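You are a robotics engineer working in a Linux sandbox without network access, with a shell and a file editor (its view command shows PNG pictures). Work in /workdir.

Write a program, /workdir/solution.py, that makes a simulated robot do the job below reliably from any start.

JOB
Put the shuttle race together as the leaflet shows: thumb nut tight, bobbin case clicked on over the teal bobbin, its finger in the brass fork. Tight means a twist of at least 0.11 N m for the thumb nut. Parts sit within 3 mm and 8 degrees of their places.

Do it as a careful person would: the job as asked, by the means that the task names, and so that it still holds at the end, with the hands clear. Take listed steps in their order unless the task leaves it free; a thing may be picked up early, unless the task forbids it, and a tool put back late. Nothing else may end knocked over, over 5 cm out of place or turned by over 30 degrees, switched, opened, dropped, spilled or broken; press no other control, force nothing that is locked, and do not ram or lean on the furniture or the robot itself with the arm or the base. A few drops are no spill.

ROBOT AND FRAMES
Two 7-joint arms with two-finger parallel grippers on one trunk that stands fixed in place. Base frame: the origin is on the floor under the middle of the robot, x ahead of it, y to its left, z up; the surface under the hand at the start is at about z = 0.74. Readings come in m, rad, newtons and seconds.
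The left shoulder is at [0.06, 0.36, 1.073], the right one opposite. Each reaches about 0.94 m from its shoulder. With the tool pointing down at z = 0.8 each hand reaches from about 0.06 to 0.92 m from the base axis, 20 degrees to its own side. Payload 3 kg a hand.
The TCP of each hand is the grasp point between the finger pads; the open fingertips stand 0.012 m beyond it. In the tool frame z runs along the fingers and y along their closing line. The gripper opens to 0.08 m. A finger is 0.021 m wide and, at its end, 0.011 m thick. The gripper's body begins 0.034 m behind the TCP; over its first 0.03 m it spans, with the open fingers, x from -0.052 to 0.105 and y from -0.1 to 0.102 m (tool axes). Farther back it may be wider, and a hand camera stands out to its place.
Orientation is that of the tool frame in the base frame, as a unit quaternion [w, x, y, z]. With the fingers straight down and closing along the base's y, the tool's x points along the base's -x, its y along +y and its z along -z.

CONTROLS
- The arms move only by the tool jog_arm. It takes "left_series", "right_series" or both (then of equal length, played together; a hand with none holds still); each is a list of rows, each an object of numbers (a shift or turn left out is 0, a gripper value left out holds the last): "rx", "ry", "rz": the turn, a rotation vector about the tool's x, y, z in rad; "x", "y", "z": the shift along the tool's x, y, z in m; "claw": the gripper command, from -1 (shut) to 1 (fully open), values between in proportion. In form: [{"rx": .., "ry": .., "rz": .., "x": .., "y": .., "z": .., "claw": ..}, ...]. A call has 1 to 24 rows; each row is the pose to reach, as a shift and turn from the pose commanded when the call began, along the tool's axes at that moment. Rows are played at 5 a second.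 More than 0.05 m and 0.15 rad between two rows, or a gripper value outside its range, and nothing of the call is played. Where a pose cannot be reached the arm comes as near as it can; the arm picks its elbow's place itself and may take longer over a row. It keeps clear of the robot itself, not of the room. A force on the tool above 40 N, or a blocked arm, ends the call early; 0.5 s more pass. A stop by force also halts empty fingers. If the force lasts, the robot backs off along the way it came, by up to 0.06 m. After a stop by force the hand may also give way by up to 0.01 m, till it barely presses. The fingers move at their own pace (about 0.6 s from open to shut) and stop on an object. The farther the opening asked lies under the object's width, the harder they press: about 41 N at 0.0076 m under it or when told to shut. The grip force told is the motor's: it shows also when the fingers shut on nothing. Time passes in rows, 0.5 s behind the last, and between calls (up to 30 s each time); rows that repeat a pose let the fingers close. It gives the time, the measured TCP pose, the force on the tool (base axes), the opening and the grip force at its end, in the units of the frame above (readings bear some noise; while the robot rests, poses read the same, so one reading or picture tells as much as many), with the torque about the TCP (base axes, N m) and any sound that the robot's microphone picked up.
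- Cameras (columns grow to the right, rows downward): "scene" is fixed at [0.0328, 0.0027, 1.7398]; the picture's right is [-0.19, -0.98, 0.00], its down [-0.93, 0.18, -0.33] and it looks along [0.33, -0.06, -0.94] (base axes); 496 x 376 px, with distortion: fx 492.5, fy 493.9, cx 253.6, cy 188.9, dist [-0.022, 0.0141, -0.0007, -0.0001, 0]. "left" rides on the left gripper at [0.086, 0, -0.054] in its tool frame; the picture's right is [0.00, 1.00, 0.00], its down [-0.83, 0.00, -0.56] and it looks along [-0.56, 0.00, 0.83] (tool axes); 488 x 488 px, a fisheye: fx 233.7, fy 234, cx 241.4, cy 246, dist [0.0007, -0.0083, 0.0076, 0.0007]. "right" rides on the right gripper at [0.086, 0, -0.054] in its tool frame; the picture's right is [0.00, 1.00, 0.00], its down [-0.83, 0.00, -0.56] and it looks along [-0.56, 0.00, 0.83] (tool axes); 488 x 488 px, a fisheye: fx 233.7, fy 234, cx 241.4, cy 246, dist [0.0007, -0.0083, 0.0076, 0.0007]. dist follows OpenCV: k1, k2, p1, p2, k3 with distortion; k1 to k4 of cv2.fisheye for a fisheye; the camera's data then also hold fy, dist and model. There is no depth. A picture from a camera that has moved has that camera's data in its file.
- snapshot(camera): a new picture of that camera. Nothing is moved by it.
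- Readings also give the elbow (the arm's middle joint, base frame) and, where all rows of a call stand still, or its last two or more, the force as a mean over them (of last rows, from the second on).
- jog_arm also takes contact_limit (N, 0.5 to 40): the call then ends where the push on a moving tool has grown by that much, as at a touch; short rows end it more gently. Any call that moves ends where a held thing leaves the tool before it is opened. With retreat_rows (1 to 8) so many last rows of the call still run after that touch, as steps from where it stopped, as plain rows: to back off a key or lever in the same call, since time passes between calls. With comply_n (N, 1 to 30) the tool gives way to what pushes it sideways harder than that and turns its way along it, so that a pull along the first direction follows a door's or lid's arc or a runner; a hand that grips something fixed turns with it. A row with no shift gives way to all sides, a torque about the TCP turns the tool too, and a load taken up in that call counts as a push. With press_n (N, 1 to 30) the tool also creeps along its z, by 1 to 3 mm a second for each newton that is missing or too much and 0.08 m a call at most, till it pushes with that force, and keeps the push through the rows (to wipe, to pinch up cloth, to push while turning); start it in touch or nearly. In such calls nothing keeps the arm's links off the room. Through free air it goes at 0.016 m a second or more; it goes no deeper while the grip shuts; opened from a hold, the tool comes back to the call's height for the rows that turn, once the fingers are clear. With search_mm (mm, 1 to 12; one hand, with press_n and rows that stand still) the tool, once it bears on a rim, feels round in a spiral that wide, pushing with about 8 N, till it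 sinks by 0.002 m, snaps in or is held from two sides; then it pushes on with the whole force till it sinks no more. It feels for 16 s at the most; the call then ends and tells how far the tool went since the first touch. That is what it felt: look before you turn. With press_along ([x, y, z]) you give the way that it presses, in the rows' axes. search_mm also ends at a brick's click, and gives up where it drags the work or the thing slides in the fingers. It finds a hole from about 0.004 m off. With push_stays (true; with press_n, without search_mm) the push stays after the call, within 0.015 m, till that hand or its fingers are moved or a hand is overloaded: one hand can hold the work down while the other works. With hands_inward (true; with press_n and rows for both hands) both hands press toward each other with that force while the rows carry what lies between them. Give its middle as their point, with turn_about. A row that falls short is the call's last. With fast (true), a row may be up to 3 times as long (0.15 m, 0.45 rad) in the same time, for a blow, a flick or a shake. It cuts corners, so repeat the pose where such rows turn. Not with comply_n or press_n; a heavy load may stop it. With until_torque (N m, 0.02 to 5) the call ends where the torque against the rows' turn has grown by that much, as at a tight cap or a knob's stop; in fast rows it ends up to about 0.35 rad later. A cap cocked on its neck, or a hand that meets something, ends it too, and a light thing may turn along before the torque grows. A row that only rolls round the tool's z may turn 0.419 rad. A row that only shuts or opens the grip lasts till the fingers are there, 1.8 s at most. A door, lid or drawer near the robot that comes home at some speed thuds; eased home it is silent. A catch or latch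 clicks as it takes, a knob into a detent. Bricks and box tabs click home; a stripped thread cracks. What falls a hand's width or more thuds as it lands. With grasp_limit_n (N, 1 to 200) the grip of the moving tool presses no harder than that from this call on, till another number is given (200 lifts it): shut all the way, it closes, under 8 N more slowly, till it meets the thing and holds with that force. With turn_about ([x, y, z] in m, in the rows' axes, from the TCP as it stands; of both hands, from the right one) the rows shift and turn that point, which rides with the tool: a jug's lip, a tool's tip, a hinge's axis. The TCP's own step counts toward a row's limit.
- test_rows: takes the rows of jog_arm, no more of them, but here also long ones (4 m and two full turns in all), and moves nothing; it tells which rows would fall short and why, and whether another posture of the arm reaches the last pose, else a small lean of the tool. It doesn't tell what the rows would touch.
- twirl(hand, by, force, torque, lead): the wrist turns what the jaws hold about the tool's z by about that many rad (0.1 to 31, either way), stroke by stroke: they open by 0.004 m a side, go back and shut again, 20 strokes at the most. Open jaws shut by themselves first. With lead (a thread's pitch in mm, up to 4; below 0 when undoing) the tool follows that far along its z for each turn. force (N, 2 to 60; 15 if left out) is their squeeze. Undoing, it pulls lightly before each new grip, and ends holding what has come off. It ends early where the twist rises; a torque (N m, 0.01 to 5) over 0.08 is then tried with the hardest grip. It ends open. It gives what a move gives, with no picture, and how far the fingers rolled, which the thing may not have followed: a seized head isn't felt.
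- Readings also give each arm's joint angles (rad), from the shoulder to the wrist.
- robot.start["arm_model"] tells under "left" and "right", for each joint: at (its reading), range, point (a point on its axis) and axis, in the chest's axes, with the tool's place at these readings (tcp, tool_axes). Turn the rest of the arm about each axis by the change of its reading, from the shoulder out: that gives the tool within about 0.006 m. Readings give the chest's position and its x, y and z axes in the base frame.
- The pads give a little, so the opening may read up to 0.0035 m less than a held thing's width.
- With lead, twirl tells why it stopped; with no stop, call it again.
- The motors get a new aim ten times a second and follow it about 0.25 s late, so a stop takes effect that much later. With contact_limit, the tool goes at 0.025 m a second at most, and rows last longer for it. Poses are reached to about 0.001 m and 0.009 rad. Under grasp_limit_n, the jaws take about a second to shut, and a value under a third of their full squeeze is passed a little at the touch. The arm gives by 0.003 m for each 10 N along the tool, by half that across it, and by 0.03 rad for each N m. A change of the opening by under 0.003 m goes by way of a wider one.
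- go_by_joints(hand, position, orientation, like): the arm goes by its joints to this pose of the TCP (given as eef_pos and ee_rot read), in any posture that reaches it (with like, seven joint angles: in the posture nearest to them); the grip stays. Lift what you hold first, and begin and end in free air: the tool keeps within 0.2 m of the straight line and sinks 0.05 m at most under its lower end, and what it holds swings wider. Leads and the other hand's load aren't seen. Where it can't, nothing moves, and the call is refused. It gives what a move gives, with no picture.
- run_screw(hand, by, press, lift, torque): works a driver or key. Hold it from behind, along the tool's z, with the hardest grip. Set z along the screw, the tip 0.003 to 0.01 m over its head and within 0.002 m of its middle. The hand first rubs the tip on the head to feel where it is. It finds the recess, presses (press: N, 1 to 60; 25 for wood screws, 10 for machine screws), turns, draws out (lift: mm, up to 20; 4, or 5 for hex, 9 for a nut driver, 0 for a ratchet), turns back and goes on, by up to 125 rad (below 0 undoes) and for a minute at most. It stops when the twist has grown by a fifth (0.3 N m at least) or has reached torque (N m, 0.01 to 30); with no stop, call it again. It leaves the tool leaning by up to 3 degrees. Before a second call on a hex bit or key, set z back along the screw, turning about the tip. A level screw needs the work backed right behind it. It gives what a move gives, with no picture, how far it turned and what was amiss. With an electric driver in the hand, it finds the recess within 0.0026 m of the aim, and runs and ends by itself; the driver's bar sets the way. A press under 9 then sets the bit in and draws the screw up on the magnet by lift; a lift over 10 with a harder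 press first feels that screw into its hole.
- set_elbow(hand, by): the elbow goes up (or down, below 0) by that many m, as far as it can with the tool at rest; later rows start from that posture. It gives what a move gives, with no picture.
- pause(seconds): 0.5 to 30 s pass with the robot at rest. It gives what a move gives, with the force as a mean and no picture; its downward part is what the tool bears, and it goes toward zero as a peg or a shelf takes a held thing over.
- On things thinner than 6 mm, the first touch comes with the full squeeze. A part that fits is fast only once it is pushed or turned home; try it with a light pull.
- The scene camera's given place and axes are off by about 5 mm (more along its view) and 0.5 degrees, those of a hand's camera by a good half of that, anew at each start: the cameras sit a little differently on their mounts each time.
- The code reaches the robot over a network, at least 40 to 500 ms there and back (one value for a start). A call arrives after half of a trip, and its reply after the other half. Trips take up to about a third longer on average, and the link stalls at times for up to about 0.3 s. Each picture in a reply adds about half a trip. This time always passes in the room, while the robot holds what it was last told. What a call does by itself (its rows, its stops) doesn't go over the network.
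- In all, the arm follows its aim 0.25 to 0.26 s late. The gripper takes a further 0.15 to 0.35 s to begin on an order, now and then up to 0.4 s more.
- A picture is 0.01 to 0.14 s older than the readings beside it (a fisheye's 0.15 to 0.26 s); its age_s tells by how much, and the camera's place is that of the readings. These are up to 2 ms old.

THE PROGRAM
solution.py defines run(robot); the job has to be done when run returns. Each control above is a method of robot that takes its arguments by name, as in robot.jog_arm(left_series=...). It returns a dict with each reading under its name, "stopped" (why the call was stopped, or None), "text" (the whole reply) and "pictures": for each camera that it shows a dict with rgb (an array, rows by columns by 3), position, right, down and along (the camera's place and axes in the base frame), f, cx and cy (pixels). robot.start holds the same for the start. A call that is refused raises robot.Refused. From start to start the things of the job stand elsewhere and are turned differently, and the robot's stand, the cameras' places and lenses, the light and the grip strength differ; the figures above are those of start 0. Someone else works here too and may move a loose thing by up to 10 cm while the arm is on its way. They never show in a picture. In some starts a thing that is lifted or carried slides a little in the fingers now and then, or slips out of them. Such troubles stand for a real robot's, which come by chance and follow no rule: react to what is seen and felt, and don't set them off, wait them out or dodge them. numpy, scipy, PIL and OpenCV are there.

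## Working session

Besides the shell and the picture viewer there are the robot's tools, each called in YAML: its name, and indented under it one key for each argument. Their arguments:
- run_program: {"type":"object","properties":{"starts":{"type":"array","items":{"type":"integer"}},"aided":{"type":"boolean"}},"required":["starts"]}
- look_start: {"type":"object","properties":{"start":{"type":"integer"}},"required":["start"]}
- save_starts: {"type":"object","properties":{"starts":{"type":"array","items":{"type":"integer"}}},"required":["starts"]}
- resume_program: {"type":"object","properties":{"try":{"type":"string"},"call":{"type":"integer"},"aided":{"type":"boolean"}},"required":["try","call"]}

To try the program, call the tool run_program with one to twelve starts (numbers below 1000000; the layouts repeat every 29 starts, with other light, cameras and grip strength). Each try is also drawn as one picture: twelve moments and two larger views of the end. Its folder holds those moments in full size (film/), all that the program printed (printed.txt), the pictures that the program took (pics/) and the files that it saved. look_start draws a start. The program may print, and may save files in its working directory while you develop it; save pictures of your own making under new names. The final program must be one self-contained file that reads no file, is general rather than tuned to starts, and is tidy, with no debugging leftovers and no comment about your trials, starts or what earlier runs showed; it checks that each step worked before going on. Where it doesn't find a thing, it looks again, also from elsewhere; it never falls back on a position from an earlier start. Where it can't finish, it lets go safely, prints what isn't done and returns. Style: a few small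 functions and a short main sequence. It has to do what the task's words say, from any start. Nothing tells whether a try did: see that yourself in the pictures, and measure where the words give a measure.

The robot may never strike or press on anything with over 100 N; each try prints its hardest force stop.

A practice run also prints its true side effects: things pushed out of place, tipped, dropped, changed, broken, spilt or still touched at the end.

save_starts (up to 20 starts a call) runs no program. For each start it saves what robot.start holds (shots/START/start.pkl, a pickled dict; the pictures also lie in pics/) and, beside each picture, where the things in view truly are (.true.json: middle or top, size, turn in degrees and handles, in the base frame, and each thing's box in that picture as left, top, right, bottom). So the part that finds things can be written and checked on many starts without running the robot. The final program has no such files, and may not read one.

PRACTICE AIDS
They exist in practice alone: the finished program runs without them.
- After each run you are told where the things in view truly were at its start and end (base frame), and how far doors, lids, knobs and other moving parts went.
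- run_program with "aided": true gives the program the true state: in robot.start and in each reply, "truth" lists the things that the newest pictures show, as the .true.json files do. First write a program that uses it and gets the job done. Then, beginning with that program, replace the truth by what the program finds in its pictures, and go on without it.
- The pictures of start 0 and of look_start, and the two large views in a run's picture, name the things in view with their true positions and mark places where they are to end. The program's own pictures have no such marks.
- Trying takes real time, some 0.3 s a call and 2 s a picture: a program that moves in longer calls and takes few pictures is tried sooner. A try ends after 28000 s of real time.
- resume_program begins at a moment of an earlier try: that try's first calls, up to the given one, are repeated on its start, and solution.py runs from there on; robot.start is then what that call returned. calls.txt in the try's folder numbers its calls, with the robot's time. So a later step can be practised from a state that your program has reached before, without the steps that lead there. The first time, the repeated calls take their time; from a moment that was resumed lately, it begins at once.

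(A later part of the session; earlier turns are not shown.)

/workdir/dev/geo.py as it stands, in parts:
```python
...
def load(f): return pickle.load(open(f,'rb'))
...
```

```bash
cd /workdir && cat dev/c4_hand.py dev/dbg.py dev/build.py dev/exp1.py
```

```text
# ---------------------------------------------------------------- hands

class Trouble(Exception):
    """A step did not work."""


TIP = 12                             # the fingertips stand this far beyond the TCP
CAMERA = np.array([86.0, 0, -54])    # in the tool frame
BODY = np.array([(x, y, -34) for x in (-52, 0, 35) for y in np.linspace(-102, 102, 13)]
                + [(x, y, -34) for x in (60, 85, 108) for y in (-25, 0, 25)])


def hull(opening):
    """Points on the underside of the hand, in the tool frame."""
    fingers = [(x, side * (opening / 2 + y), z) for x in (-10, -5, 0, 5, 10) for side in (-1, 1)
               for y, z in ((0, TIP), (5, TIP), (10, TIP), (14, TIP), (22, -8))]
    return np.vstack([BODY, fingers])


def fingers(opening):
    return tuple(box(-9, 9, y, y + 14.5, -34, TIP) for y in (opening / 2, -opening / 2 - 14.5))


class Hand:
    def __init__(self, robot, side):
        self.robot, self.side = robot, side
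        self.shoulder = np.array([60, 360 if side == 'left' else -360])
        self.mount = np.eye(4)
        self.read(robot.start)
        self.aim = self.at

    def read(self, reply):
        w, x, y, z = reply[self.side + '_ee_rot']
        self.at = pose(*1000 * np.array(reply[self.side + '_eef_pos']),
                       *Rotation.from_quat([x, y, z, w]).as_rotvec(degrees=True))
        self.width = 1000 * reply[self.side + '_gripper_width']
        self.push = reply[self.side + '_wrist_force'][2]
        self.stopped = reply.get('stopped')
        self.reply = reply
        for l in reply.get('text', '').splitlines():  # DEV
            if 'sound' in l or 'hear' in l: log('  SOUND', l, [k for k in reply if 'sound' in k or 'hear' in k])  # DEV

    def look(self):
        self.read(self.robot.pause(seconds=0.5))
        view = View(self.robot.snapshot(camera=self.side)['pictures'][self.side], self)
        keep(view, aim=self.aim)  # DEV
        return view

    def jog(self, goals, opening=None, **options):
        """One call through these poses. Keeps track of the pose commanded."""
        rows = []
        for goal in goals:
            step = numbers(inv(self.aim) @ goal)
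            rows.append(dict(zip(('x', 'y', 'z', 'rx', 'ry', 'rz'), [*step[:3] / 1000, *np.radians(step[3:])])))
            if opening is not None:
                rows[-1]['claw'] = min(opening, 80) / 40 - 1
        self.read(self.robot.jog_arm(**{self.side + '_series': rows}, **options))
        missed = norm((goals[-1] - self.at)[:3, 3]) > 6
        if self.stopped and 'on the row' in self.stopped:
            way = (goals[-1] - self.aim)[:3, 3]
            self.aim = pose(*way * (way @ (self.at - goals[-1])[:3, 3]) / max(way @ way, 1e-6)) @ goals[-1]
        else:
            self.aim = self.at if self.stopped or missed or 'press_n' in options else goals[-1]
        if self.stopped or missed: log('  jog', str(self.stopped)[:110], numbers(inv(goals[-1]) @ self.at), options)  # DEV

    def follow(self, path, opening=None, **options):
        for first in range(0, len(path), 20):
            self.jog(path[first:first + 20], opening, **options)
            if self.stopped:
                break

    def move(self, goal, opening=None, step=30, **options):
        """Straight to a pose nearby."""
        change = numbers(inv(self.aim) @ goal)
        count = int(max(norm(change[:3]) / step, norm(change[3:]) / 7)) + 1
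        self.follow([self.aim @ pose(*change * (i + 1) / count) for i in range(count)], opening, **options)

    def grip(self, opening, **options):
        self.jog([self.aim] * 3, opening, **options)

    def roll(self, T):
        """How far the wrist is turned at this pose from the middle of its range."""
        x, y = T[:2, 3] - self.shoulder
        return wrap(heading(T @ DOWN) - np.degrees(np.arctan2(y, x)))

    def strain(self, T):
        """The cost of a pose near the end of the arm's reach or of the wrist's range."""
        far, roll = norm(T[:2, 3] - self.shoulder), abs(self.roll(T))
        return max(far - 740, 0) ** 2 / 200 + max(roll - 125, 0) ** 2 / 20 + roll / 200

    def travel(self, goal, terrain, opening=None, below=0):
        """Up, across above everything on the way, and down. The wrist turns the way that stays in its range."""
        start = self.aim
        turn = wrap(heading(goal @ DOWN) - heading(start @ DOWN))
        turn += 360 * round((self.roll(goal) - self.roll(start) - turn) / 360)
        rest = numbers(inv(pose(rz=turn) @ start) @ goal)[3:]
        shift = (goal - start)[:3, 3]
        count = int(max(norm(shift[:2]) / 40, (abs(turn) + norm(rest)) / 8)) + 1
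        path = []
        for part in np.linspace(0, 1, count + 1):
            path.append(pose(rz=turn * part) @ start @ pose(0, 0, 0, *rest * part))
            path[-1][:3, 3] = start[:3, 3] + shift * part * [1, 1, 0]
        points = np.vstack([hull(max(self.width, opening or 0)), [(x, y, TIP + below) for x in (-40, 0, 40) for y in (-40, 0, 40)]])
        rise = max(0, shift[2], max(terrain.sunk(apply(T, points)).max() for T in path) + 15)
        path = [pose(z=rise) @ T for T in path]
        up = [pose(z=z) @ start for z in np.linspace(0, rise, int(rise / 40) + 2)[1:-1]]
        down = [pose(z=z) @ goal for z in np.linspace(rise - shift[2], 0, int((rise - shift[2]) / 30) + 2)[1:]]
        self.follow(up + path + down, opening)
        if self.stopped or norm((goal - self.at)[:3, 3]) > 10:
            raise Trouble('the hand did not get where it was sent')
import pickle, os  # DEV
np.set_printoptions(precision=2, suppress=True, linewidth=160)  # DEV
KEPT = []  # DEV
def log(*a): print(f'[{len(KEPT)}]', *[round(v, 2) if isinstance(v, float) else v for v in a])  # DEV
def keep(view, **more):  # DEV
    h = view.hand; pickle.dump(dict(view.picture, side=h.side, mount=h.mount, at=h.at, width=h.width, **more), open(f'v{len(KEPT) + 1:03d}.pkl', 'wb')); KEPT.append(view)  # DEV
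import sys,glob
parts=sorted(glob.glob('dev/c[0-9]_*.py')); mode=sys.argv[1]
if mode.startswith('exp'): parts=[p for p in parts if int(p[5]) in (1,2,4)]+['dev/dbg.py',f'dev/{mode}.py']
elif mode=='dev': parts+=['dev/dbg.py']+[f'dev/{m}.py' for m in sys.argv[2:]]
s=''.join(open(p).read() for p in parts)
if mode=='final': s=''.join(l for l in s.splitlines(True) if not l.rstrip().endswith('# DEV'))
compile(s,'solution.py','exec'); open('solution.py','w').write(s); print(len(s.splitlines()),'lines')
NAME=dict(race='shuttle race',hook='shuttle hook',ring='race ring',case='bobbin case',nut='thumb nut',bobbin='teal bobbin',tray='shuttle parts tray')
TRUTH={}
def true_pose(k):
    t=TRUTH[NAME[k]]; c=np.array(t['centre'])*1000
    return pose(c[0],c[1],t['foot_top_z'][0]*1000,rz=t['yaw']+(90 if k=='tray' else 0))@pose(y=-dict(hook=3.75,case=5.8).get(k,0))
class Spy:
    def __init__(s,robot): s.r=robot; s.start=robot.start; s.Refused=robot.Refused; s.n=0; TRUTH.update({t['name']:t for t in robot.start['truth']})
    def __getattr__(s,n):
        def f(**k):
            r=getattr(s.r,n)(**k); s.n+=1; TRUTH.update({t['name']:t for t in r.get('truth') or []}); return r
        return f
class Terrain:
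    def sunk(s,P):
        h=np.full(len(P),TABLE)
        for n,t in TRUTH.items():
            c=np.array(t['centre'])*1000
            if n=='leaflet':
                q=apply(inv(pose(c[0],c[1],rz=t['yaw']+90)),P); h=np.maximum(h,TABLE+np.clip((q[:,0]+105)*1.7,0,265)*(abs(q[:,1])<220))
            elif 'corners' in t: h=np.maximum(h,(norm(P[:,:2]-c[:2],axis=1)<130)*t['top_z']*1000)
        for k in NAME:
            if k!=getattr(s,'but',''):
                q=apply(inv(true_pose(k)),P); q[:,2]=7
                h=np.maximum(h,(inside(SHAPES[k],q) if k=='tray' else norm(q[:,:2],axis=1)<dict(race=65,ring=44,hook=22,case=24).get(k,12))*TRUTH[NAME[k]]['foot_top_z'][1]*1000)
        return h-P[:,2]
    def cost(s,T,opening,n=None): return np.maximum(s.sunk(apply(T,hull(opening)[:n])),0).sum()
SEATS=dict(hook=pose(z=21.7),bobbin=pose(z=22.9),ring=pose(z=27),nut=pose(x=37,z=31.2),case=pose(z=22.9))
def grips(k):
    out=[]
    for flip in (0,180):
        if k=='hook': out+=[(pose(rz=a)@pose(y=6.1,z=6.5+TIP,rz=flip)@DOWN,17.4,abs(a)/30) for a in range(-35,36,7)]
        if k=='ring': out+=[(pose(y=24.8,rz=90+flip,z=5.2+TIP)@DOWN,13.8,0)]
        if k=='case': out+=[(pose(rz=50)@pose(x=-3.5,rz=flip,z=10+TIP)@DOWN,24.6,0)]
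        if k=='bobbin': out+=[(pose(rz=a+flip,z=4+TIP)@DOWN,20.5,0) for a in range(0,180,10)]
        if k=='nut': out+=[(pose(rz=a+flip,z=8.6+TIP)@DOWN,19.5,0) for a in range(0,180,10)]
    return out
def over(hand,terrain,T,yaw=None,h=125):
    c=[pose(T[0,3],T[1,3],TABLE+h,rz=a)@DOWN@pose(*-CAMERA) for a in (range(-180,180,10) if yaw is None else [yaw])]
    return min(c,key=lambda G:hand.strain(G)+terrain.cost(G,40))
def tell(k):
    t=TRUTH[NAME[k]]; return [k,numbers(inv(true_pose('race'))@true_pose(k))[[0,1,2,5]],'tilt',t['tilt']]
def lower(hand,goal,limit=3,step=1.0):
    hand.move(goal,step=step,contact_limit=limit); 
def calibrate(hand,terrain):
    T=true_pose('race'); b=heading(over(hand,terrain,T)@DOWN); vs=[]
    for a in (-100,0,100):
        G=over(hand,terrain,T,b+a); hand.travel(G,terrain,40); vs.append(hand.look())
    for rep in range(2):
        G=pose(z=40+27+TIP,y=-20)@min((pose(rz=a)@DOWN for a in (90,-90)),key=lambda g:hand.strain(T@g))
        if not rep: hand.travel(T@G,terrain,0); vs.append(hand.look())
        T,s=fit(vs,SHAPES['race'],T,(9,9,9,.3,.3,9),reaches=(8,8,6,5,4,3,2,1.5,1.5),with_mount=True)
        log('race',numbers(inv(true_pose('race'))@T),s,numbers(hand.mount))
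    hand.move(T@G@pose(z=30)); hand.look(); f0=hand.push
    lower(hand,T@G@pose(z=50),3); log('touch',hand.push-f0,numbers(inv(T@G@pose(z=40))@hand.at))
    hand.read(hand.robot.pause(seconds=0.5)); log('touch',hand.push-f0,numbers(inv(T@G@pose(z=40))@hand.at))
    dz=apply(inv(T@G@pose(z=40)),hand.at[:3,3])[2]
    A=inv(vs[0].given)@pose(z=-dz)@vs[0].given; hand.mount=A@hand.mount; T=pose(z=-dz)@T
    hand.move(T@G); log('mount',numbers(hand.mount),'table',T[2,3])
    return T
def pick(hand,terrain,k,race):
    T=pose(z=race[2,3]-TABLE)@true_pose(k); terrain.but=''
    hand.travel(over(hand,terrain,T),terrain,40); v=hand.look()
    T=pose(z=race[2,3]-TABLE)@true_pose(k)
    T,s=fit([v],SHAPES[k],T,(5,5,.05,.05,.05,9),reaches=(9,8,6,5,4,3,2,1.5,1.5))
    terrain.but=k
    G,w,_=min(grips(k),key=lambda g:g[2]+hand.strain(T@g[0])+terrain.cost(T@g[0],g[1]+10)+(k not in('nut','bobbin'))*(hand.strain(race@SEATS[k]@g[0])+terrain.cost(race@SEATS[k]@g[0],g[1],len(BODY))))
    hand.travel(pose(z=25)@T@G,terrain,w+10); v2=hand.look()
    T2,s2=fit([v,v2],SHAPES[k],T,(5,5,3,1,1,9)); log(k,'fit',s,s2,numbers(inv(T)@T2),'grip',numbers(G@DOWN))
    hand.move(T@G,step=5,contact_limit=6); hand.grip(0); hand.look()
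    held=inv(hand.at)@T; log('width',hand.width,w,'held',numbers(G@held),hand.reply['right_gripper_force'])
    held[1,3]=inv(G)[1,3]
    hand.move(pose(z=40)@hand.aim,step=15); v=hand.look()
    T2,s=fit([v],SHAPES[k],hand.at@held,(2,2,.3,2,2,3),others=[(fingers(hand.width),hand.at)]); log('in hand',numbers(inv(hand.at@held)@T2),s,hand.width,hand.push)
    return held
def place(hand,terrain,k,race,held,done,above):
    seat=race@SEATS[k]
    if k in('nut','bobbin'): seat=min((seat@pose(rz=a) for a in range(0,360,10)),key=lambda S:hand.strain(S@inv(held)))
    hand.travel(pose(z=above+20)@seat@inv(held),terrain,below=12); v=hand.look()
    others=[(SHAPES[d],race@SEATS[d]) for d in done]+[(SHAPES[k],hand.at@held),(fingers(hand.width),hand.at)]
    R2,s=fit([v],SHAPES['race'],race,(5,5,.05,.05,.05,5),others); log('race again',numbers(inv(race)@R2),s)
    T2,s=fit([v],SHAPES[k],hand.at@held,(2,2,.3,2,2,3),others=[(fingers(hand.width),hand.at)]); log('in hand',numbers(inv(hand.at@held)@T2),s,hand.width,hand.push)
    hand.move(pose(z=above)@seat@inv(held),step=5); f0=hand.push
    for z in np.arange(above-2,-2.1,-2):
        hand.move(pose(z=z)@seat@inv(held),step=.7,contact_limit=4)
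        if z<2 or hand.stopped: log('  down',z,numbers(inv(seat)@hand.at@held),np.array(hand.reply['right_wrist_force']),hand.reply.get('sound'))
        if hand.stopped or hand.push>f0+4: break
    hand.look(); log(tell(k),'call',hand.robot.n)
    return seat

def run(robot):
    robot=Spy(robot); hand=Hand(robot,'right'); left=Hand(robot,'left'); terrain=Terrain()
    left.move(pose(400,500,1050)@DOWN)
    race=calibrate(hand,terrain); done=[]
    for k,above in [('hook',8),('bobbin',18),('ring',18),('nut',14),('case',19)]:
        held=pick(hand,terrain,k,race); seat=place(hand,terrain,k,race,held,done,above)
        if k=='nut':
            home=hand.aim; stops=0
            for i in range(16):
                if i:
                    hand.grip(28); hand.jog([home@pose(rz=a) for a in np.linspace(wrap(heading(hand.aim)-heading(home))*-1,-80,8)[1:]]); hand.grip(0)
                a0=0 if not i else -80
                hand.jog([home@pose(z=(a-a0)/360*0.8,rz=a) for a in range(a0+20,81,20)],until_torque=0.13); st=bool(hand.stopped)
                if not st: home=home@pose(z=(80-a0)/360*0.8)
                hand.look(); log(i,st,tell(k),TRUTH[NAME['race']]['centre'],TRUTH[NAME['race']]['yaw'],numbers(inv(seat)@hand.at@held)[:3],np.array(hand.reply['right_wrist_force']),'call',robot.n)
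                stops+=st
                if stops>1: break
        hand.grip(hand.width+6)
        hand.move(pose(z=30)@hand.aim,step=10); v=hand.look(); log(tell(k),'call',robot.n); done.append(k)
        R2,s=fit([v],SHAPES['race'],race,(5,5,.05,.05,.05,5),[(SHAPES[d],race@SEATS[d]) for d in done]); log('race after',numbers(inv(race)@R2),s); race=R2
    top=race@SEATS['case']@pose(z=18.4+TIP,rz=heading(inv(race)@hand.aim@DOWN))@DOWN
    hand.move(pose(z=15)@top,0); hand.grip(0); hand.move(top,step=1,contact_limit=3)
    for i in range(14):
        hand.jog([pose(z=-0.8)@hand.aim]*3); log('press',numbers(inv(top)@hand.at)[:3],np.array(hand.reply['right_mean force']))
        if hand.push>28: break
    hand.move(pose(z=40)@hand.aim); hand.look(); log(tell('case'),'call',robot.n)
```

```bash
cd /workdir && cat dev/exp2.py dev/t.py dev/v2.py; cat dev/layouts.txt | head -80
```

```text
T0={'shuttle race': {'centre': [0.481, 0.012, 0.761], 'yaw': 160.0, 'tilt': 0, 'foot_top_z': [0.74, 0.783]}, 'shuttle hook': {'centre': [0.629, 0.013, 0.749], 'yaw': -20.0, 'tilt': 0, 'foot_top_z': [0.74, 0.757]}, 'teal bobbin': {'centre': [0.65, -0.106, 0.746], 'yaw': 116.0, 'tilt': 0, 'foot_top_z': [0.74, 0.751]}, 'race ring': {'centre': [0.468, 0.131, 0.746], 'yaw': -88.0, 'tilt': 0, 'foot_top_z': [0.74, 0.753]}, 'thumb nut': {'centre': [0.534, 0.12, 0.748], 'yaw': 28.0, 'tilt': 0, 'foot_top_z': [0.74, 0.756]}, 'bobbin case': {'centre': [0.516, -0.344, 0.749], 'yaw': 176.0, 'tilt': 0, 'foot_top_z': [0.74, 0.758]}, 'shuttle parts tray': {'centre': [0.48, -0.204, 0.747], 'yaw': -89.0, 'tilt': 0, 'foot_top_z': [0.74, 0.755]}, 'yellow t-shirt': {'centre': [0.756, 0.35, 0.777], 'corners': 1, 'top_z': 0.864}, 'leaflet': {'centre': [0.806, -0.072, 0.873], 'yaw': -92.0, 'tilt': 0, 'foot_top_z':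 [0.74, 1.005]}, 'green long-sleeved top': {'centre': [0.753, -0.453, 0.769], 'corners': 1, 'top_z': 0.842}}
NAME=dict(race='shuttle race',hook='shuttle hook',ring='race ring',case='bobbin case',nut='thumb nut',bobbin='teal bobbin',tray='shuttle parts tray')
TRUTH={}
def true_pose(k):
    t=TRUTH[NAME[k]]; c=np.array(t['centre'])*1000
    return pose(c[0],c[1],t['foot_top_z'][0]*1000,rz=t['yaw']+(90 if k=='tray' else 0))@pose(y=-dict(hook=3.75,case=5.8).get(k,0))
class Spy:
    def __init__(s,robot): s.r=robot; s.start=robot.start; s.Refused=robot.Refused; s.n=0; TRUTH.update(T0); TRUTH.update({t['name']:t for t in robot.start.get('truth') or []})
    def __getattr__(s,n):
        def f(**k):
            r=getattr(s.r,n)(**k); s.n+=1; TRUTH.update({t['name']:t for t in r.get('truth') or []}); return r
        return f
class Terrain:
    def sunk(s,P):
        h=np.full(len(P),TABLE)
        for n,t in TRUTH.items():
            c=np.array(t['centre'])*1000
            if n=='leaflet':
                q=apply(inv(pose(c[0],c[1],rz=t['yaw']+90)),P); h=np.maximum(h,TABLE+np.clip((q[:,0]+105)*1.7,0,265)*(abs(q[:,1])<220))
            elif 'corners' in t: h=np.maximum(h,(norm(P[:,:2]-c[:2],axis=1)<130)*t['top_z']*1000)
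        for k in NAME:
            if k!=getattr(s,'but',''):
                q=apply(inv(true_pose(k)),P); q[:,2]=7
                h=np.maximum(h,(inside(SHAPES[k],q) if k=='tray' else norm(q[:,:2],axis=1)<dict(race=65,ring=44,hook=22,case=24).get(k,12))*TRUTH[NAME[k]]['foot_top_z'][1]*1000)
        return h-P[:,2]
    def cost(s,T,opening,n=None): return np.maximum(s.sunk(apply(T,hull(opening)[:n])),0).sum()
SEATS=dict(hook=pose(z=21.7),bobbin=pose(z=22.9),ring=pose(z=27),nut=pose(x=37,z=31.2),case=pose(z=22.9))
def grips(k):
    out=[]
    for flip in (0,180):
        if k=='hook': out+=[(pose(rz=a)@pose(y=6.1,z=6.5+TIP,rz=flip)@DOWN,17.4,abs(a)/30) for a in range(-35,36,7)]
        if k=='ring': out+=[(pose(y=24.8,rz=90+flip,z=5.2+TIP)@DOWN,13.8,0)]
        if k=='case': out+=[(pose(rz=50)@pose(x=-3.5,rz=flip,z=10+TIP)@DOWN,24.6,0)]
        if k=='bobbin': out+=[(pose(rz=a+flip,z=4+TIP)@DOWN,20.5,0) for a in range(0,180,10)]
        if k=='nut': out+=[(pose(rz=a+flip,z=4+TIP)@DOWN,19.5,0) for a in range(0,180,10)]
    return out
def over(hand,terrain,T,yaw=None,h=125):
    c=[pose(T[0,3],T[1,3],TABLE+h,rz=a)@DOWN@pose(*-CAMERA) for a in (range(-180,180,10) if yaw is None else [yaw])]
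    return min(c,key=lambda G:hand.strain(G)+terrain.cost(G,40))
def tell(k):
    t=TRUTH[NAME[k]]; return [k,numbers(inv(true_pose('race'))@true_pose(k))[[0,1,2,5]],'tilt',t['tilt']]
def lower(hand,goal,limit=3,step=1.0):
    hand.move(goal,step=step,contact_limit=limit); 
def calibrate(hand,terrain):
    T=true_pose('race'); b=heading(over(hand,terrain,T)@DOWN); vs=[]
    for a in (-100,0,100):
        G=over(hand,terrain,T,b+a); hand.travel(G,terrain,40); vs.append(hand.look())
    for rep in range(2):
        G=pose(z=40+27+TIP,y=-20)@min((pose(rz=a)@DOWN for a in (90,-90)),key=lambda g:hand.strain(T@g))
        if not rep: hand.travel(T@G,terrain,0); vs.append(hand.look())
        T,s=fit(vs,SHAPES['race'],T,(9,9,9,.3,.3,9),reaches=(8,8,6,5,4,3,2,1.5,1.5),with_mount=True)
        log('race',numbers(inv(true_pose('race'))@T),s,numbers(hand.mount))
    hand.move(T@G@pose(z=30)); hand.look(); f0=hand.push
    lower(hand,T@G@pose(z=50),3); log('touch',hand.push-f0,numbers(inv(T@G@pose(z=40))@hand.at))
    hand.read(hand.robot.pause(seconds=0.5)); log('touch',hand.push-f0,numbers(inv(T@G@pose(z=40))@hand.at))
    dz=apply(inv(T@G@pose(z=40)),hand.at[:3,3])[2]
    A=inv(vs[0].given)@pose(z=-dz)@vs[0].given; hand.mount=A@hand.mount; T=pose(z=-dz)@T
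    hand.move(T@G); log('mount',numbers(hand.mount),'table',T[2,3])
    return T
def pick(hand,terrain,k,race):
    T=pose(z=race[2,3]-TABLE)@true_pose(k); terrain.but=''
    hand.travel(over(hand,terrain,T),terrain,40); v=hand.look()
    T=pose(z=race[2,3]-TABLE)@true_pose(k)
    T,s=fit([v],SHAPES[k],T,(5,5,.05,.05,.05,9),reaches=(9,8,6,5,4,3,2,1.5,1.5))
    terrain.but=k
    G,w,_=min(grips(k),key=lambda g:g[2]+hand.strain(T@g[0])+terrain.cost(T@g[0],g[1]+10)+(k not in('nut','bobbin'))*(hand.strain(race@SEATS[k]@g[0])+terrain.cost(race@SEATS[k]@g[0],g[1],len(BODY))))
    hand.travel(pose(z=25)@T@G,terrain,w+10); v2=hand.look()
    T2,s2=fit([v,v2],SHAPES[k],T,(5,5,3,1,1,9)); log(k,'fit',s,s2,numbers(inv(T)@T2),'grip',numbers(G@DOWN))
    hand.move(T@G,step=5,contact_limit=6); hand.grip(w-4.2); hand.look()
    held=inv(hand.at)@T; log('width',hand.width,w,'held',numbers(G@held),hand.reply['right_gripper_force'])
    held[1,3]=inv(G)[1,3]
    hand.move(pose(z=40)@hand.aim,step=15); v=hand.look()
    T2,s=fit([v],SHAPES[k],hand.at@held,(2,2,.3,2,2,3),others=[(fingers(hand.width),hand.at)]); log('in hand',numbers(inv(hand.at@held)@T2),s,hand.width,hand.push)
    return held
def place(hand,terrain,k,race,held,done,above):
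    seat=race@SEATS[k]
    if k in('nut','bobbin'): seat=min((seat@pose(rz=a) for a in range(0,360,10)),key=lambda S:hand.strain(S@inv(held)))
    hand.travel(pose(z=above+20)@seat@inv(held),terrain,below=12); v=hand.look()
    others=[(SHAPES[d],race@SEATS[d]) for d in done]+[(SHAPES[k],hand.at@held),(fingers(hand.width),hand.at)]
    R2,s=fit([v],SHAPES['race'],race,(5,5,.05,.05,.05,5),others); log('race again',numbers(inv(race)@R2),s)
    T2,s=fit([v],SHAPES[k],hand.at@held,(2,2,.3,2,2,3),others=[(fingers(hand.width),hand.at)]); log('in hand',numbers(inv(hand.at@held)@T2),s,hand.width,hand.push)
    hand.move(pose(z=above)@seat@inv(held),step=5); f0=hand.push
    for z in np.arange(above-2,-2.1,-2):
        hand.move(pose(z=z)@seat@inv(held),step=.7,contact_limit=4)
        if z<2 or hand.stopped: log('  down',z,numbers(inv(seat)@hand.at@held),np.array(hand.reply['right_wrist_force']),hand.reply.get('sound'))
        if hand.stopped or hand.push>f0+4: break
    hand.look(); log(tell(k),'call',hand.robot.n)
    return seat

def run(robot):
    robot=Spy(robot); hand=Hand(robot,'right'); left=Hand(robot,'left'); terrain=Terrain()
    hand.mount=pose(-2.0,0.42,4.07,-0.33,0.1,-0.3); race=pose(480.9,12.0,741.2,rz=160.6); done=['hook','bobbin','ring']
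    hand.grip(40); hand.look()
    for k,above in [('nut',18),('case',19)]:
        held=pick(hand,terrain,k,race); seat=place(hand,terrain,k,race,held,done,above)
        if k=='nut':
            home=seat@pose(z=5.5+7+TIP,rz=heading(inv(seat)@hand.aim@DOWN))@DOWN; stops=0
            for i in range(20):
                hand.grip(28); hand.move(home@pose(rz=-80)); hand.grip(15 if not stops else 0)
                a0=-80
                hand.jog([home@pose(z=(a-a0)/360*0.8,rz=a) for a in range(a0+20,81,20)],until_torque=0.13); st=bool(hand.stopped)
                if not st: home=home@pose(z=(80-a0)/360*0.8)
                (i%3==0 or st) and hand.look(); log(i,st,tell(k),TRUTH[NAME['race']]['centre'],TRUTH[NAME['race']]['yaw'],numbers(inv(seat)@hand.at@held)[:3],np.array(hand.reply['right_wrist_force']),'call',robot.n)
                stops+=st
                if stops>2: break
        hand.grip(hand.width+6)
        hand.move(pose(z=30)@hand.aim,step=10); v=hand.look(); log(tell(k),'call',robot.n); done.append(k)
        R2,s=fit([v],SHAPES['race'],race,(5,5,.05,.05,.05,5),[(SHAPES[d],race@SEATS[d]) for d in done]); log('race after',numbers(inv(race)@R2),s); race=R2
    top=race@SEATS['case']@pose(z=18.4+TIP,rz=heading(inv(race)@hand.aim@DOWN))@DOWN
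    hand.move(pose(z=15)@top,0); hand.grip(0); hand.move(top,step=1,contact_limit=3)
    for i in range(14):
        hand.jog([pose(z=-0.8)@hand.aim]*3); log('press',numbers(inv(top)@hand.at)[:3],np.array(hand.reply['right_mean force']))
        if hand.push>28: break
    hand.move(pose(z=40)@hand.aim); hand.look(); log(tell('case'),'call',robot.n)
import sys,glob,pickle,time; sys.path.insert(0,'dev')
for f in sorted(glob.glob('dev/c[0-9]_*.py')): exec(compile(open(f).read(),f,'exec'))
from geo import load,put,grid,gam
NAME=dict(race='shuttle race',hook='shuttle hook',ring='race ring',case='bobbin case',nut='thumb nut',bobbin='teal bobbin',tray='shuttle parts tray')
class H:
    def __init__(s): s.mount=np.eye(4)
def true_pose(truth,k):
    t=truth[NAME[k]]; c=np.array(t['centre'])*1000
    return pose(c[0],c[1],t['foot_top_z'][0]*1000,rz=t['yaw']+(90 if k=='tray' else 0))@pose(y=-dict(hook=3.75,case=5.8).get(k,0))
def show(view,bodies,c,half,n=330,dots=True):
    a=c-view.eye; D=norm(a); a/=D; r=view.given[:3,0]; ex=-r+(r@a)*a; ex/=norm(ex); ey=np.cross(a,ex)
    g=((np.arange(n)+.5)/n*2-1)*half
    im=gam(cv2.remap(view.picture['rgb'],view.pixels(c+g[None,:,None]*ex+g[:,None,None]*ey).astype(np.float32),None,cv2.INTER_CUBIC),0.75).copy()
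    for i,(S,T) in enumerate(bodies if dots else []):
        W=apply(T,visible_edges(S,T,view.eye,bodies[:i]+bodies[i+1:])[:,:3])-view.eye; W=W*(D/(W@a))[:,None]
        for x,y in zip(W@ex,W@ey): cv2.circle(im,(int((x/half+1)*n/2*16-8),int((y/half+1)*n/2*16-8)),12,(255,0,0),-1,cv2.LINE_AA,4)
    return im
def label(im,s):
    cv2.putText(im,s,(3,12),0,0.42,(0,0,0),3,cv2.LINE_AA); cv2.putText(im,s,(3,12),0,0.42,(255,255,0),1,cv2.LINE_AA); return im
np.set_printoptions(precision=2,suppress=True,linewidth=160)
from t import *
def kept(run,i):
    p=load(f'runs/{glob.glob(f"runs/{run}*")[0][5:]}/v{i:03d}.pkl'); h=H(); h.mount=p['mount']; h.at=p['at']; h.width=p['width']; return View(p,h)
if __name__=='__main__':
    ims=[]; half=float(sys.argv[2])
    for i in sys.argv[3:]:
        v=kept(sys.argv[1],int(i)); ims.append(label(show(v,[],apply(v.hand.at,np.array([0,0,10.])),half,330),i))
    put('view/a.png',grid(ims,4))
0 cam [0.0328 0.0027 1.7398] (376, 496, 3) 492.5 L [0.6106, 0.2901, 1.0726] R [0.5169, -0.2537, 1.0495] (488, 488, 3) 233.7 fisheye [0.0, 0.0, 1.073]
     bobbin case [0.373, -0.096, 0.749] [0.025, 0.036, 0.018] -127.0 0 [0.74, 0.758]
     leaflet [0.683, -0.118, 0.873] [0.42, 0.193, 0.265] -90.0 0 [0.74, 1.005]
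     race ring [0.453, -0.161, 0.757] [0.088, 0.054, 0.013] 71.0 7 [0.745, 0.77]
     shuttle hook [0.309, -0.269, 0.749] [0.042, 0.035, 0.018] -90.0 0 [0.74, 0.758]
     shuttle parts tray [0.424, -0.268, 0.747] [0.23, 0.19, 0.015] -88.0 0 [0.74, 0.755]
     shuttle race [0.485, 0.091, 0.761] [0.116, 0.072, 0.043] 89.0 0 [0.74, 0.783]
     teal bobbin [0.332, -0.028, 0.746] [0.02, 0.019, 0.012] 93.0 0 [0.74, 0.751]
     thumb nut [0.317, -0.113, 0.748] [0.02, 0.02, 0.016] -129.0 0 [0.74, 0.756]
1 cam [0.3986 0.9343 1.2195] (376, 496, 3) 492.5 L [0.5607, 0.0032, 0.9905] R [0.4745, -0.4286, 1.078] (488, 488, 3) 233.7 fisheye [-0.0, -0.0, 1.0728]
     bobbin case [0.511, -0.334, 0.755] [0.025, 0.036, 0.018] 46.0 0 [0.746, 0.764]
     leaflet [0.813, -0.154, 0.873] [0.42, 0.193, 0.265] -99.0 0 [0.74, 1.005]
     race ring [0.49, 0.071, 0.746] [0.088, 0.054, 0.013] -139.0 0 [0.74, 0.753]
     shuttle hook [0.647, -0.209, 0.749] [0.042, 0.035, 0.018] -94.0 0 [0.74, 0.757]
     shuttle parts tray [0.525, -0.26, 0.747] [0.23, 0.19, 0.015] -90.0 0 [0.74, 0.755]
     shuttle race [0.605, -0.077, 0.761] [0.116, 0.072, 0.043] -8.0 0 [0.74, 0.783]
     teal bobbin [0.606, -0.385, 0.746] [0.02, 0.019, 0.012] -108.0 0 [0.74, 0.751]
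     thumb nut [0.635, -0.319, 0.748] [0.02, 0.02, 0.016] -35.0 0 [0.74, 0.756]
2 cam [-0.0222  0.8515  1.3857] (376, 496, 3) 492.5 L [0.5215, 0.2271, 1.0498] R [0.574, -0.2276, 1.0904] (488, 488, 3) 233.7 fisheye [0.0002, -0.0001, 1.0729]
     bobbin case [0.516, -0.344, 0.749] [0.025, 0.036, 0.018] 176.0 0 [0.74, 0.758]
     leaflet [0.806, -0.072, 0.873] [0.42, 0.193, 0.265] -92.0 0 [0.74, 1.005]
     race ring [0.468, 0.131, 0.746] [0.088, 0.054, 0.013] -88.0 0 [0.74, 0.753]
     shuttle hook [0.629, 0.013, 0.749] [0.042, 0.035, 0.018] -20.0 0 [0.74, 0.757]
     shuttle parts tray [0.48, -0.204, 0.747] [0.23, 0.19, 0.015] -89.0 0 [0.74, 0.755]
     shuttle race [0.481, 0.012, 0.761] [0.116, 0.072, 0.043] 160.0 0 [0.74, 0.783]
     teal bobbin [0.65, -0.106, 0.746] [0.02, 0.019, 0.012] 116.0 0 [0.74, 0.751]
     thumb nut [0.534, 0.12, 0.748] [0.02, 0.02, 0.016] 28.0 0 [0.74, 0.756]
3 cam [ 0.2456 -0.0484  1.752 ] (376, 496, 3) 445.5 L [0.5875, 0.2501, 1.0222] R [0.54, -0.2807, 1.0061] (488, 488, 3) 233.7 fisheye [0.0, -0.0001, 1.073]
     bobbin case [0.669, -0.352, 0.749] [0.025, 0.036, 0.018] -171.0 0 [0.74, 0.758]
     leaflet [0.817, -0.069, 0.873] [0.42, 0.193, 0.265] -83.0 0 [0.74, 1.005]
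     race ring [0.614, -0.208, 0.755] [0.088, 0.054, 0.013] -104.0 19 [0.736, 0.774]
     shuttle hook [0.493, -0.248, 0.755] [0.042, 0.035, 0.018] 127.0 0 [0.746, 0.763]
     shuttle parts tray [0.515, -0.274, 0.747] [0.23, 0.19, 0.015] -85.0 0 [0.74, 0.755]
     shuttle race [0.457, -0.014, 0.761] [0.116, 0.072, 0.043] 140.0 0 [0.74, 0.783]
     teal bobbin [0.627, -0.11, 0.746] [0.02, 0.019, 0.012] 4.0 0 [0.74, 0.751]
     thumb nut [0.581, -0.002, 0.748] [0.02, 0.02, 0.016] 7.0 0 [0.74, 0.756]
4 cam [0.0733 0.8436 1.2532] (376, 496, 3) 492.5 L [0.4476, 0.5135, 1.0612] R [0.5442, -0.0021, 1.0085] (488, 488, 3) 233.7 fisheye [-0.0001, 0.0001, 1.073]
     bobbin case [0.592, 0.092, 0.749] [0.025, 0.036, 0.018] -14.0 0 [0.74, 0.758]
     leaflet [0.766, 0.082, 0.873] [0.42, 0.193, 0.265] -81.0 0 [0.74, 1.005]
     race ring [0.524, 0.004, 0.759] [0.088, 0.054, 0.013] 166.0 7 [0.746, 0.772]
     shuttle hook [0.395, -0.196, 0.749] [0.042, 0.035, 0.018] -32.0 0 [0.74, 0.757]
     shuttle parts tray [0.44, -0.04, 0.747] [0.23, 0.19, 0.015] -92.0 0 [0.74, 0.755]
     shuttle race [0.468, 0.323, 0.761] [0.116, 0.072, 0.043] 174.0 0 [0.74, 0.783]
     teal bobbin [0.421, 0.135, 0.746] [0.02, 0.019, 0.012] 168.0 0 [0.74, 0.751]
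     thumb nut [0.507, 0.135, 0.748] [0.02, 0.02, 0.016] 0.0 0 [0.74, 0.756]
5 cam [0.2821 0.7309 1.1544] (376, 496, 3) 456.0 L [0.6045, 0.2339, 1.0108] R [0.5712, -0.267, 1.0173] (488, 488, 3) 233.7 fisheye [-0.0002, -0.0001, 1.073]
     bobbin case [0.571, 0.13, 0.749] [0.025, 0.036, 0.018] -43.0 0 [0.74, 0.758]
     leaflet [0.744, -0.084, 0.873] [0.42, 0.193, 0.265] -92.0 0 [0.74, 1.005]
     race ring [0.545, -0.122, 0.759] [0.088, 0.054, 0.013] 151.0 4 [0.75, 0.769]
     shuttle hook [0.589, -0.216, 0.749] [0.042, 0.035, 0.018] 126.0 0 [0.74, 0.757]
     shuttle parts tray [0.475, -0.21, 0.747] [0.23, 0.19, 0.015] -90.0 0 [0.74, 0.755]
     shuttle race [0.421, 0.14, 0.761] [0.116, 0.072, 0.043] -153.0 0 [0.74, 0.783]
     teal bobbin [0.527, -0.339, 0.746] [0.02, 0.019, 0.012] -35.0 0 [0.74, 0.751]
     thumb nut [0.352, -0.036, 0.748] [0.02, 0.02, 0.016] -69.0 0 [0.74, 0.756]
6 cam [0.0508 0.567  1.1924] (376, 496, 3) 492.5 L [0.4792, 0.2032, 1.0721] R [0.5876, -0.224, 1.0317] (488, 488, 3) 233.7 fisheye [0.0001, 0.0, 1.0729]
     bobbin case [0.495, -0.112, 0.75] [0.025, 0.036, 0.018] -4.0 90 [0.731, 0.769]
     leaflet [0.756, -0.114, 0.873] [0.42, 0.193, 0.265] -92.0 0 [0.74, 1.005]
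     race ring [0.533, -0.245, 0.76] [0.088, 0.054, 0.013] -46.0 4 [0.75, 0.77]
     shuttle hook [0.466, -0.435, 0.749] [0.042, 0.035, 0.018] -26.0 0 [0.74, 0.757]
     shuttle parts tray [0.475, -0.26, 0.747] [0.23, 0.19, 0.015] -90.0 0 [0.74, 0.755]
     shuttle race [0.406, 0.001, 0.761] [0.116, 0.072, 0.043] -71.0 0 [0.74, 0.783]
     teal bobbin [0.59, -0.042, 0.746] [0.02, 0.019, 0.012] -72.0 0 [0.74, 0.751]
     thumb nut [0.498, -0.07, 0.748] [0.02, 0.02, 0.016] -176.0 0 [0.74, 0.756]
7 cam [0.1889 0.8332 1.1047] (376, 496, 3) 492.3 L [0.4839, 0.2659, 1.0039] R [0.5641, -0.1423, 1.0546] (488, 488, 3) 233.7 fisheye [0.0002, -0.0001, 1.0731]
     bobbin case [0.624, 0.131, 0.749] [0.025, 0.036, 0.018] 94.0 0 [0.74, 0.758]
     leaflet [0.815, 0.062, 0.873] [0.42, 0.193, 0.265] -85.0 0 [0.74, 1.005]
     race ring [0.638, -0.125, 0.753] [0.088, 0.054, 0.013] -70.0 15 [0.737, 0.77]
     shuttle hook [0.47, 0.119, 0.749] [0.042, 0.035, 0.018] -49.0 0 [0.74, 0.757]
     shuttle parts tray [0.525, -0.06, 0.747] [0.23, 0.19, 0.015] -90.0 0 [0.74, 0.755]
     shuttle race [0.478, 0.239, 0.761] [0.116, 0.072, 0.043] 109.0 0 [0.74, 0.783]
     teal bobbin [0.483, -0.115, 0.752] [0.02, 0.019, 0.012] 154.0 0 [0.746, 0.757]
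     thumb nut [0.384, -0.072, 0.748] [0.02, 0.02, 0.016] 179.0 0 [0.74, 0.756]
8 cam [0.2342 0.6655 1.0411] (376, 496, 3) 465.2 L [0.5452, 0.1441, 1.0893] R [0.4721, -0.2842, 1.0124] (488, 488, 3) 233.7 fisheye [0.0001, -0.0001, 1.073]
     bobbin case [0.29, -0.272, 0.749] [0.025, 0.036, 0.018] 49.0 0 [0.74, 0.758]
     leaflet [0.709, -0.073, 0.873] [0.42, 0.193, 0.265] -91.0 0 [0.74, 1.005]
     race ring [0.308, -0.036, 0.746] [0.088, 0.054, 0.013] 100.0 0 [0.74, 0.753]
     shuttle hook [0.543, -0.03, 0.749] [0.042, 0.035, 0.018] -175.0 0 [0.74, 0.757]
     shuttle parts tray [0.425, -0.21, 0.747] [0.23, 0.19, 0.015] -90.0 0 [0.74, 0.755]
     shuttle race [0.479, 0.08, 0.761] [0.116, 0.072, 0.043] 104.0 0 [0.74, 0.783]
     teal bobbin [0.369, 0.131, 0.746] [0.02, 0.019, 0.012] -142.0 0 [0.74, 0.751]
```

```bash
cd /workdir && ls runs/023_start2 | head -50; tail -32 runs/023_start2/calls.txt | cut -c1-200; tail -30 runs/023_start2/printed.txt | cut -c1-220
```

```text
calls.txt
film
film.png
pics
printed.txt
solution.py
v001.pkl
v002.pkl
v003.pkl
v004.pkl
v005.pkl
v006.pkl
v007.pkl
v008.pkl
v009.pkl
v010.pkl
v011.pkl
v012.pkl
v013.pkl
v014.pkl
v015.pkl
v016.pkl
v017.pkl
v018.pkl
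v019.pkl
v020.pkl
v021.pkl
v022.pkl
v023.pkl
v024.pkl
278 428.9 s jog_arm
279 430.1 s jog_arm
280 431.3 s jog_arm
281 432.5 s jog_arm
282 433.7 s jog_arm
283 435.1 s jog_arm
284 436.3 s pause
285 436.4 s snapshot
286 437.8 s jog_arm
287 439.0 s jog_arm
288 440.1 s pause
289 440.2 s snapshot
290 441.9 s jog_arm
291 443.1 s jog_arm
292 446.9 s jog_arm
293 448.1 s jog_arm
294 449.3 s jog_arm
295 450.5 s jog_arm
296 451.7 s jog_arm
297 452.9 s jog_arm
298 454.1 s jog_arm
299 455.3 s jog_arm
300 456.5 s jog_arm
301 457.7 s jog_arm
302 458.9 s jog_arm
303 460.1 s jog_arm
304 461.3 s jog_arm
305 462.5 s jog_arm
306 463.7 s jog_arm
307 464.7 s jog_arm
308 465.8 s pause
309 465.9 s snapshot
[16] ['nut', array([  36.4 ,   -0.59,   33.  , -157.  ]), 'tilt', 0] call 135
[16] race after [ 1.28 -1.63 -0.02  0.01 -0.01 -0.55] 0.47
[18] case fit 0.47 0.4 [ 0.26 -0.38  0.79 -0.75 -0.4   0.09] grip [  -2.25   -2.68   22.     -0.     -0.   -130.  ]
[19] width 23.9 24.6 held [-1.76 -0.84  0.18  0.   -0.    0.21] 12.9
[19]   jog stopped in row 3 (right hand): the held thing left the tool; the commanded pose is now the measured one [ 2.91  0.53  0.28  0.15 -0.06  0.21] {}
[20] in hand [ 0.15 -0.38  0.02 -0.66  0.21  1.01] 0.19 20.5 -0.2
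[21] race again [-0.54 -0.24 -0.    0.01  0.   -0.11] 0.41
[21] in hand [ 0.19 -0.22 -0.   -0.25 -0.28 -0.93] 0.13 20.5 0.8
[21]   jog stopped in row 3 (right hand): the force on the tool changed by as much as was asked; the commanded pose now l [-0.35 -0.12 -2.2  -0.03  0.1  -0.06] {'contact_limit': 4}
[21]   down 1.0 [-0.28 -0.17  3.2   0.05 -0.09  0.06] [ 0.2  0.2 -0.7] None
[22] ['case', array([-121.11,  320.4 ,   -1.  ,  105.  ]), 'tilt', 145] call 163
[23] ['case', array([-121.11,  320.4 ,   -1.  ,  105.  ]), 'tilt', 145] call 167
[23] race after [-0.39 -0.36  0.    0.01  0.01 -0.11] 0.42
[23] press [-0.9  -0.16  0.78] [-0.25  0.17  0.1 ]
[23] press [-1.08 -0.26  1.78] [-0.2   0.13 -0.19]
[23] press [-1.08 -0.26  1.78] [ 0.06 -0.09  0.23]
[23] press [-0.39 -0.45  3.28] [-0.01 -0.19  1.05]
[23] press [-0.39 -0.45  3.38] [-0.59 -0.25  2.71]
[23] press [-0.53 -0.41  3.38] [-0.7  -1.21  4.94]
[23] press [-0.53 -0.41  3.38] [ 0.2  -0.12  6.63]
[23] press [-0.53 -0.41  3.38] [ 0.04 -0.05  6.43]
[23] press [-0.8  -0.34  3.48] [-2.06 -1.8   9.96]
[23] press [-0.85 -0.25  3.48] [-0.88 -1.15 11.11]
[23] press [-0.85 -0.25  3.58] [-1.35 -1.97 13.63]
[23]   jog None [-0.99 -0.22 -6.02  0.01 -0.13 -0.06] {}
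[23] press [-0.99 -0.21  3.58] [-1.14 -1.46 13.63]
[23] press [-1.13 -0.18  3.38] [-2.25 -2.39 15.71]
[23] press [-1.18 -0.09  3.48] [-2.83 -3.26 18.21]
[23]   jog None [ 0.93  0.42  6.4  -0.06  0.22  0.  ] {}
[24] ['case', array([-121.11,  320.4 ,   -1.  ,  105.  ]), 'tilt', 145] call 187
```

```bash
cd /workdir && cat dev/geo.py dev/mos.py; ls data/0 view; cat dev/exp3.py | tail -40; python3 - <<'E'
import pickle
p=pickle.load(open('data/0/survey0.pkl','rb')); print({k:(v if k not in('rgb','truth') else '..') for k,v in p.items()}); print(p['truth'] if not isinstance(p['truth'],dict) else list(p['truth'].items())[:3])
E
```

```text
import numpy as np, cv2, pickle
def project(pic, P):
    P=np.asarray(P,float); d=P-pic['position']
    x=d@pic['right']; y=d@pic['down']; z=d@pic['along']
    k=pic['dist']
    if pic['model']=='fisheye':
        r=np.hypot(x,y)+1e-12; t=np.arctan2(r,z); t2=t*t
        s=t*(1+t2*(k[0]+t2*(k[1]+t2*(k[2]+t2*k[3]))))/r
        u,v=x*s,y*s
    else:
        a,b=x/z,y/z; r2=a*a+b*b; s=1+r2*(k[0]+r2*(k[1]+r2*k[4]))
        u=a*s+2*k[2]*a*b+k[3]*(r2+2*a*a); v=b*s+k[2]*(r2+2*b*b)+2*k[3]*a*b
    return np.stack([pic['f']*u+pic['cx'],pic['fy']*v+pic['cy']],-1)
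def plane(pic,c,ex,ey,w,h,res,interp=cv2.INTER_CUBIC):
    a=(np.arange(int(w/res))+.5)*res-w/2; b=(np.arange(int(h/res))+.5)*res-h/2
    P=np.array(c)+a[None,:,None]*np.array(ex)+b[:,None,None]*np.array(ey)
    uv=project(pic,P).astype(np.float32)
    return cv2.remap(pic['rgb'],uv[...,0],uv[...,1],interp)
def load(f): return pickle.load(open(f,'rb'))
def put(f,im): cv2.imwrite(f,np.ascontiguousarray(im[:,:,::-1]) if im.ndim==3 else im)
def grid(ims,n):
    ims=list(ims)
    while len(ims)%n: ims.append(np.zeros_like(ims[0]))
    return np.vstack([np.hstack(ims[i:i+n]) for i in range(0,len(ims),n)])
def aim(pic,c,half,n=400,interp=cv2.INTER_CUBIC):
    """virtual pinhole view toward c; half = half width in m at c"""
    c=np.array(c,float); a=c-pic['position']; a/=np.linalg.norm(a)
    ex=-pic['right']-(-pic['right']@a)*a; ex/=np.linalg.norm(ex); ey=np.cross(a,ex)
    return plane(pic,c,ex,ey,2*half,2*half,2*half/n*0.99999,interp)
def gam(im,g=0.7): return (255*(im/255.)**g).astype(np.uint8)
import sys; sys.path.insert(0,'dev')
from geo import *
def mosaic(run,res=0.001):
    X,Y=np.meshgrid(np.arange(0.85,0.2,-res),np.arange(0.55,-0.6,-res),indexing='ij')
    P=np.stack([X,Y,0*X+0.748],-1); best=np.zeros(X.shape); out=np.zeros(X.shape+(3,),np.uint8)
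    for k in range(8):
        p=load(f'{run}/survey{k}.pkl'); uv=project(p,P).astype(np.float32)
        d=P-p['position']; r=np.linalg.norm(d,axis=-1)
        w=(-d[...,2]/r)**2/r*(np.hypot(uv[...,0]-244,uv[...,1]-244)<238)*(uv[...,1]<295)
        im=cv2.remap(p['rgb'],uv[...,0],uv[...,1],cv2.INTER_CUBIC); m=w>best; out[m]=im[m]; best[m]=w[m]
    return out
if __name__=='__main__':
    put('view/a.png',cv2.resize(grid([gam(mosaic(f'runs/011_start{s}'),0.8) for s in (3,4,5,6)],2),None,fx=0.8,fy=0.8,interpolation=cv2.INTER_AREA))
data/0:
bobbin.pkl
case.pkl
hook.pkl
nut.pkl
race.pkl
ring.pkl
survey0.pkl
survey1.pkl
survey2.pkl
survey3.pkl
survey4.pkl
survey5.pkl
survey6.pkl
survey7.pkl

view:
a.png
b.png
bobbin.png
case.png
hook.png
leafA.png
leafB.png
nut.png
race.png
ring.png
scene0.png
scene1.png
scene2.png
    T2,s2=fit([v,v2],SHAPES[k],T,(5,5,3,1,1,9)); log(k,'fit',s,s2,numbers(inv(T)@T2),'grip',numbers(G@DOWN))
    hand.move(T@G,step=5,contact_limit=6); hand.grip(0); hand.look()
    held=inv(hand.at)@T; log('width',hand.width,w,'held',numbers(G@held),hand.reply['right_gripper_force'])
    held[1,3]=inv(G)[1,3]
    hand.move(pose(z=40)@hand.aim,step=15); v=hand.look()
    T2,s=fit([v],SHAPES[k],hand.at@held,(2,2,.3,2,2,3),others=[(fingers(hand.width),hand.at)]); log('in hand',numbers(inv(hand.at@held)@T2),s,hand.width,hand.push)
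    return held
def place(hand,terrain,k,race,held,done,above):
    seat=race@SEATS[k]
    if k in('nut','bobbin'): seat=min((seat@pose(rz=a) for a in range(0,360,10)),key=lambda S:hand.strain(S@inv(held)))
    hand.travel(pose(z=above+20)@seat@inv(held),terrain,below=12); v=hand.look()
    others=[(SHAPES[d],race@SEATS[d]) for d in done]+[(SHAPES[k],hand.at@held),(fingers(hand.width),hand.at)]
    R2,s=fit([v],SHAPES['race'],race,(5,5,.05,.05,.05,5),others); log('race again',numbers(inv(race)@R2),s)
    T2,s=fit([v],SHAPES[k],hand.at@held,(2,2,.3,2,2,3),others=[(fingers(hand.width),hand.at)]); log('in hand',numbers(inv(hand.at@held)@T2),s,hand.width,hand.push)
    hand.move(pose(z=above)@seat@inv(held),step=5); f0=hand.push
    for z in np.arange(above-2,-2.1,-2):
        hand.move(pose(z=z)@seat@inv(held),step=.7,contact_limit=4)
        if z<2 or hand.stopped: log('  down',z,numbers(inv(seat)@hand.at@held),np.array(hand.reply['right_wrist_force']),hand.reply.get('sound'))
        if hand.stopped or hand.push>f0+4: break
    hand.look(); log(tell(k),'call',hand.robot.n)
    return seat


def run(robot):
    robot=Spy(robot); hand=Hand(robot,'right'); left=Hand(robot,'left'); terrain=Terrain(); left.move(pose(400,500,1050)@DOWN)
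    def rel(k): return apply(inv(hand.at),np.array(TRUTH[NAME[k]]['centre'])*1000)
    for k,hard in [('hook',0),('bobbin',0),('ring',0),('nut',0),('case',0),('nut',1),('case',1),('bobbin',1)]:
        if TRUTH[NAME[k]]['tilt']>5: continue
        terrain.but=k
        for i in range(2):
            T=pose(z=1)@true_pose(k); G,w,_=min(grips(k),key=lambda g:g[2]+hand.strain(T@g[0])+terrain.cost(T@g[0],g[1]+10))
            hand.travel(pose(z=25)@T@G,terrain,w+10); hand.look()
            if norm((pose(z=1)@true_pose(k)-T)[:3,3])<3: break
        hand.move(T@G,step=8); hand.grip(0 if hard else w-4.2); hand.look(); r0=rel(k); out=[hand.width]
        for goal in [pose(z=20),pose(z=40),pose(z=60),pose(x=-80,z=60),pose(z=60)]:
            hand.move(goal@T@G); out.append(hand.width)
            if hand.stopped: break
        hand.look(); log(k,hard,np.array(out),'slid',rel(k)-r0,'tilt',TRUTH[NAME[k]]['tilt'],hand.reply['right_gripper_force'],'t',hand.reply['time_s'])
        if hand.width>w-3: hand.move(pose(z=1)@T@G,step=10,contact_limit=5)
        hand.grip(w+10); hand.move(pose(z=25)@hand.aim)
{'position': array([0.5208, 0.3407, 1.0803]), 'right': array([-0.0017,  1.    ,  0.    ]), 'down': array([0.8265, 0.0015, 0.5629]), 'along': array([ 0.5629,  0.001 , -0.8265]), 'f': 233.7, 'cx': 241.4, 'cy': 246.0, 'fy': 234.0, 'dist': array([ 0.0007, -0.0083,  0.0076,  0.0007]), 'model': 'fisheye', 'age_s': 0.185, 'rgb': '..', 'truth': '..', 'side': 'left', 'tcp': array([0.6064, 0.3403, 1.0267]), 'R': array([[-1.      ,  0.      ,  0.      ],
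       [ 0.      ,  0.999998, -0.002   ],
       [-0.      , -0.002   , -0.999998]])}
[('shuttle race', {'name': 'shuttle race', 'centre': [0.485, 0.091, 0.761], 'size': [0.116, 0.072, 0.043], 'yaw': 89.0, 'tilt': 0, 'foot_top_z': [0.74, 0.783]}), ('shuttle hook', {'name': 'shuttle hook', 'centre': [0.309, -0.269, 0.749], 'size': [0.042, 0.035, 0.018], 'yaw': -90.0, 'tilt': 0, 'foot_top_z': [0.74, 0.758]}), ('teal bobbin', {'name': 'teal bobbin', 'centre': [0.332, -0.028, 0.746], 'size': [0.02, 0.019, 0.012], 'yaw': 93.0, 'tilt': 0, 'foot_top_z': [0.74, 0.751]})]
```

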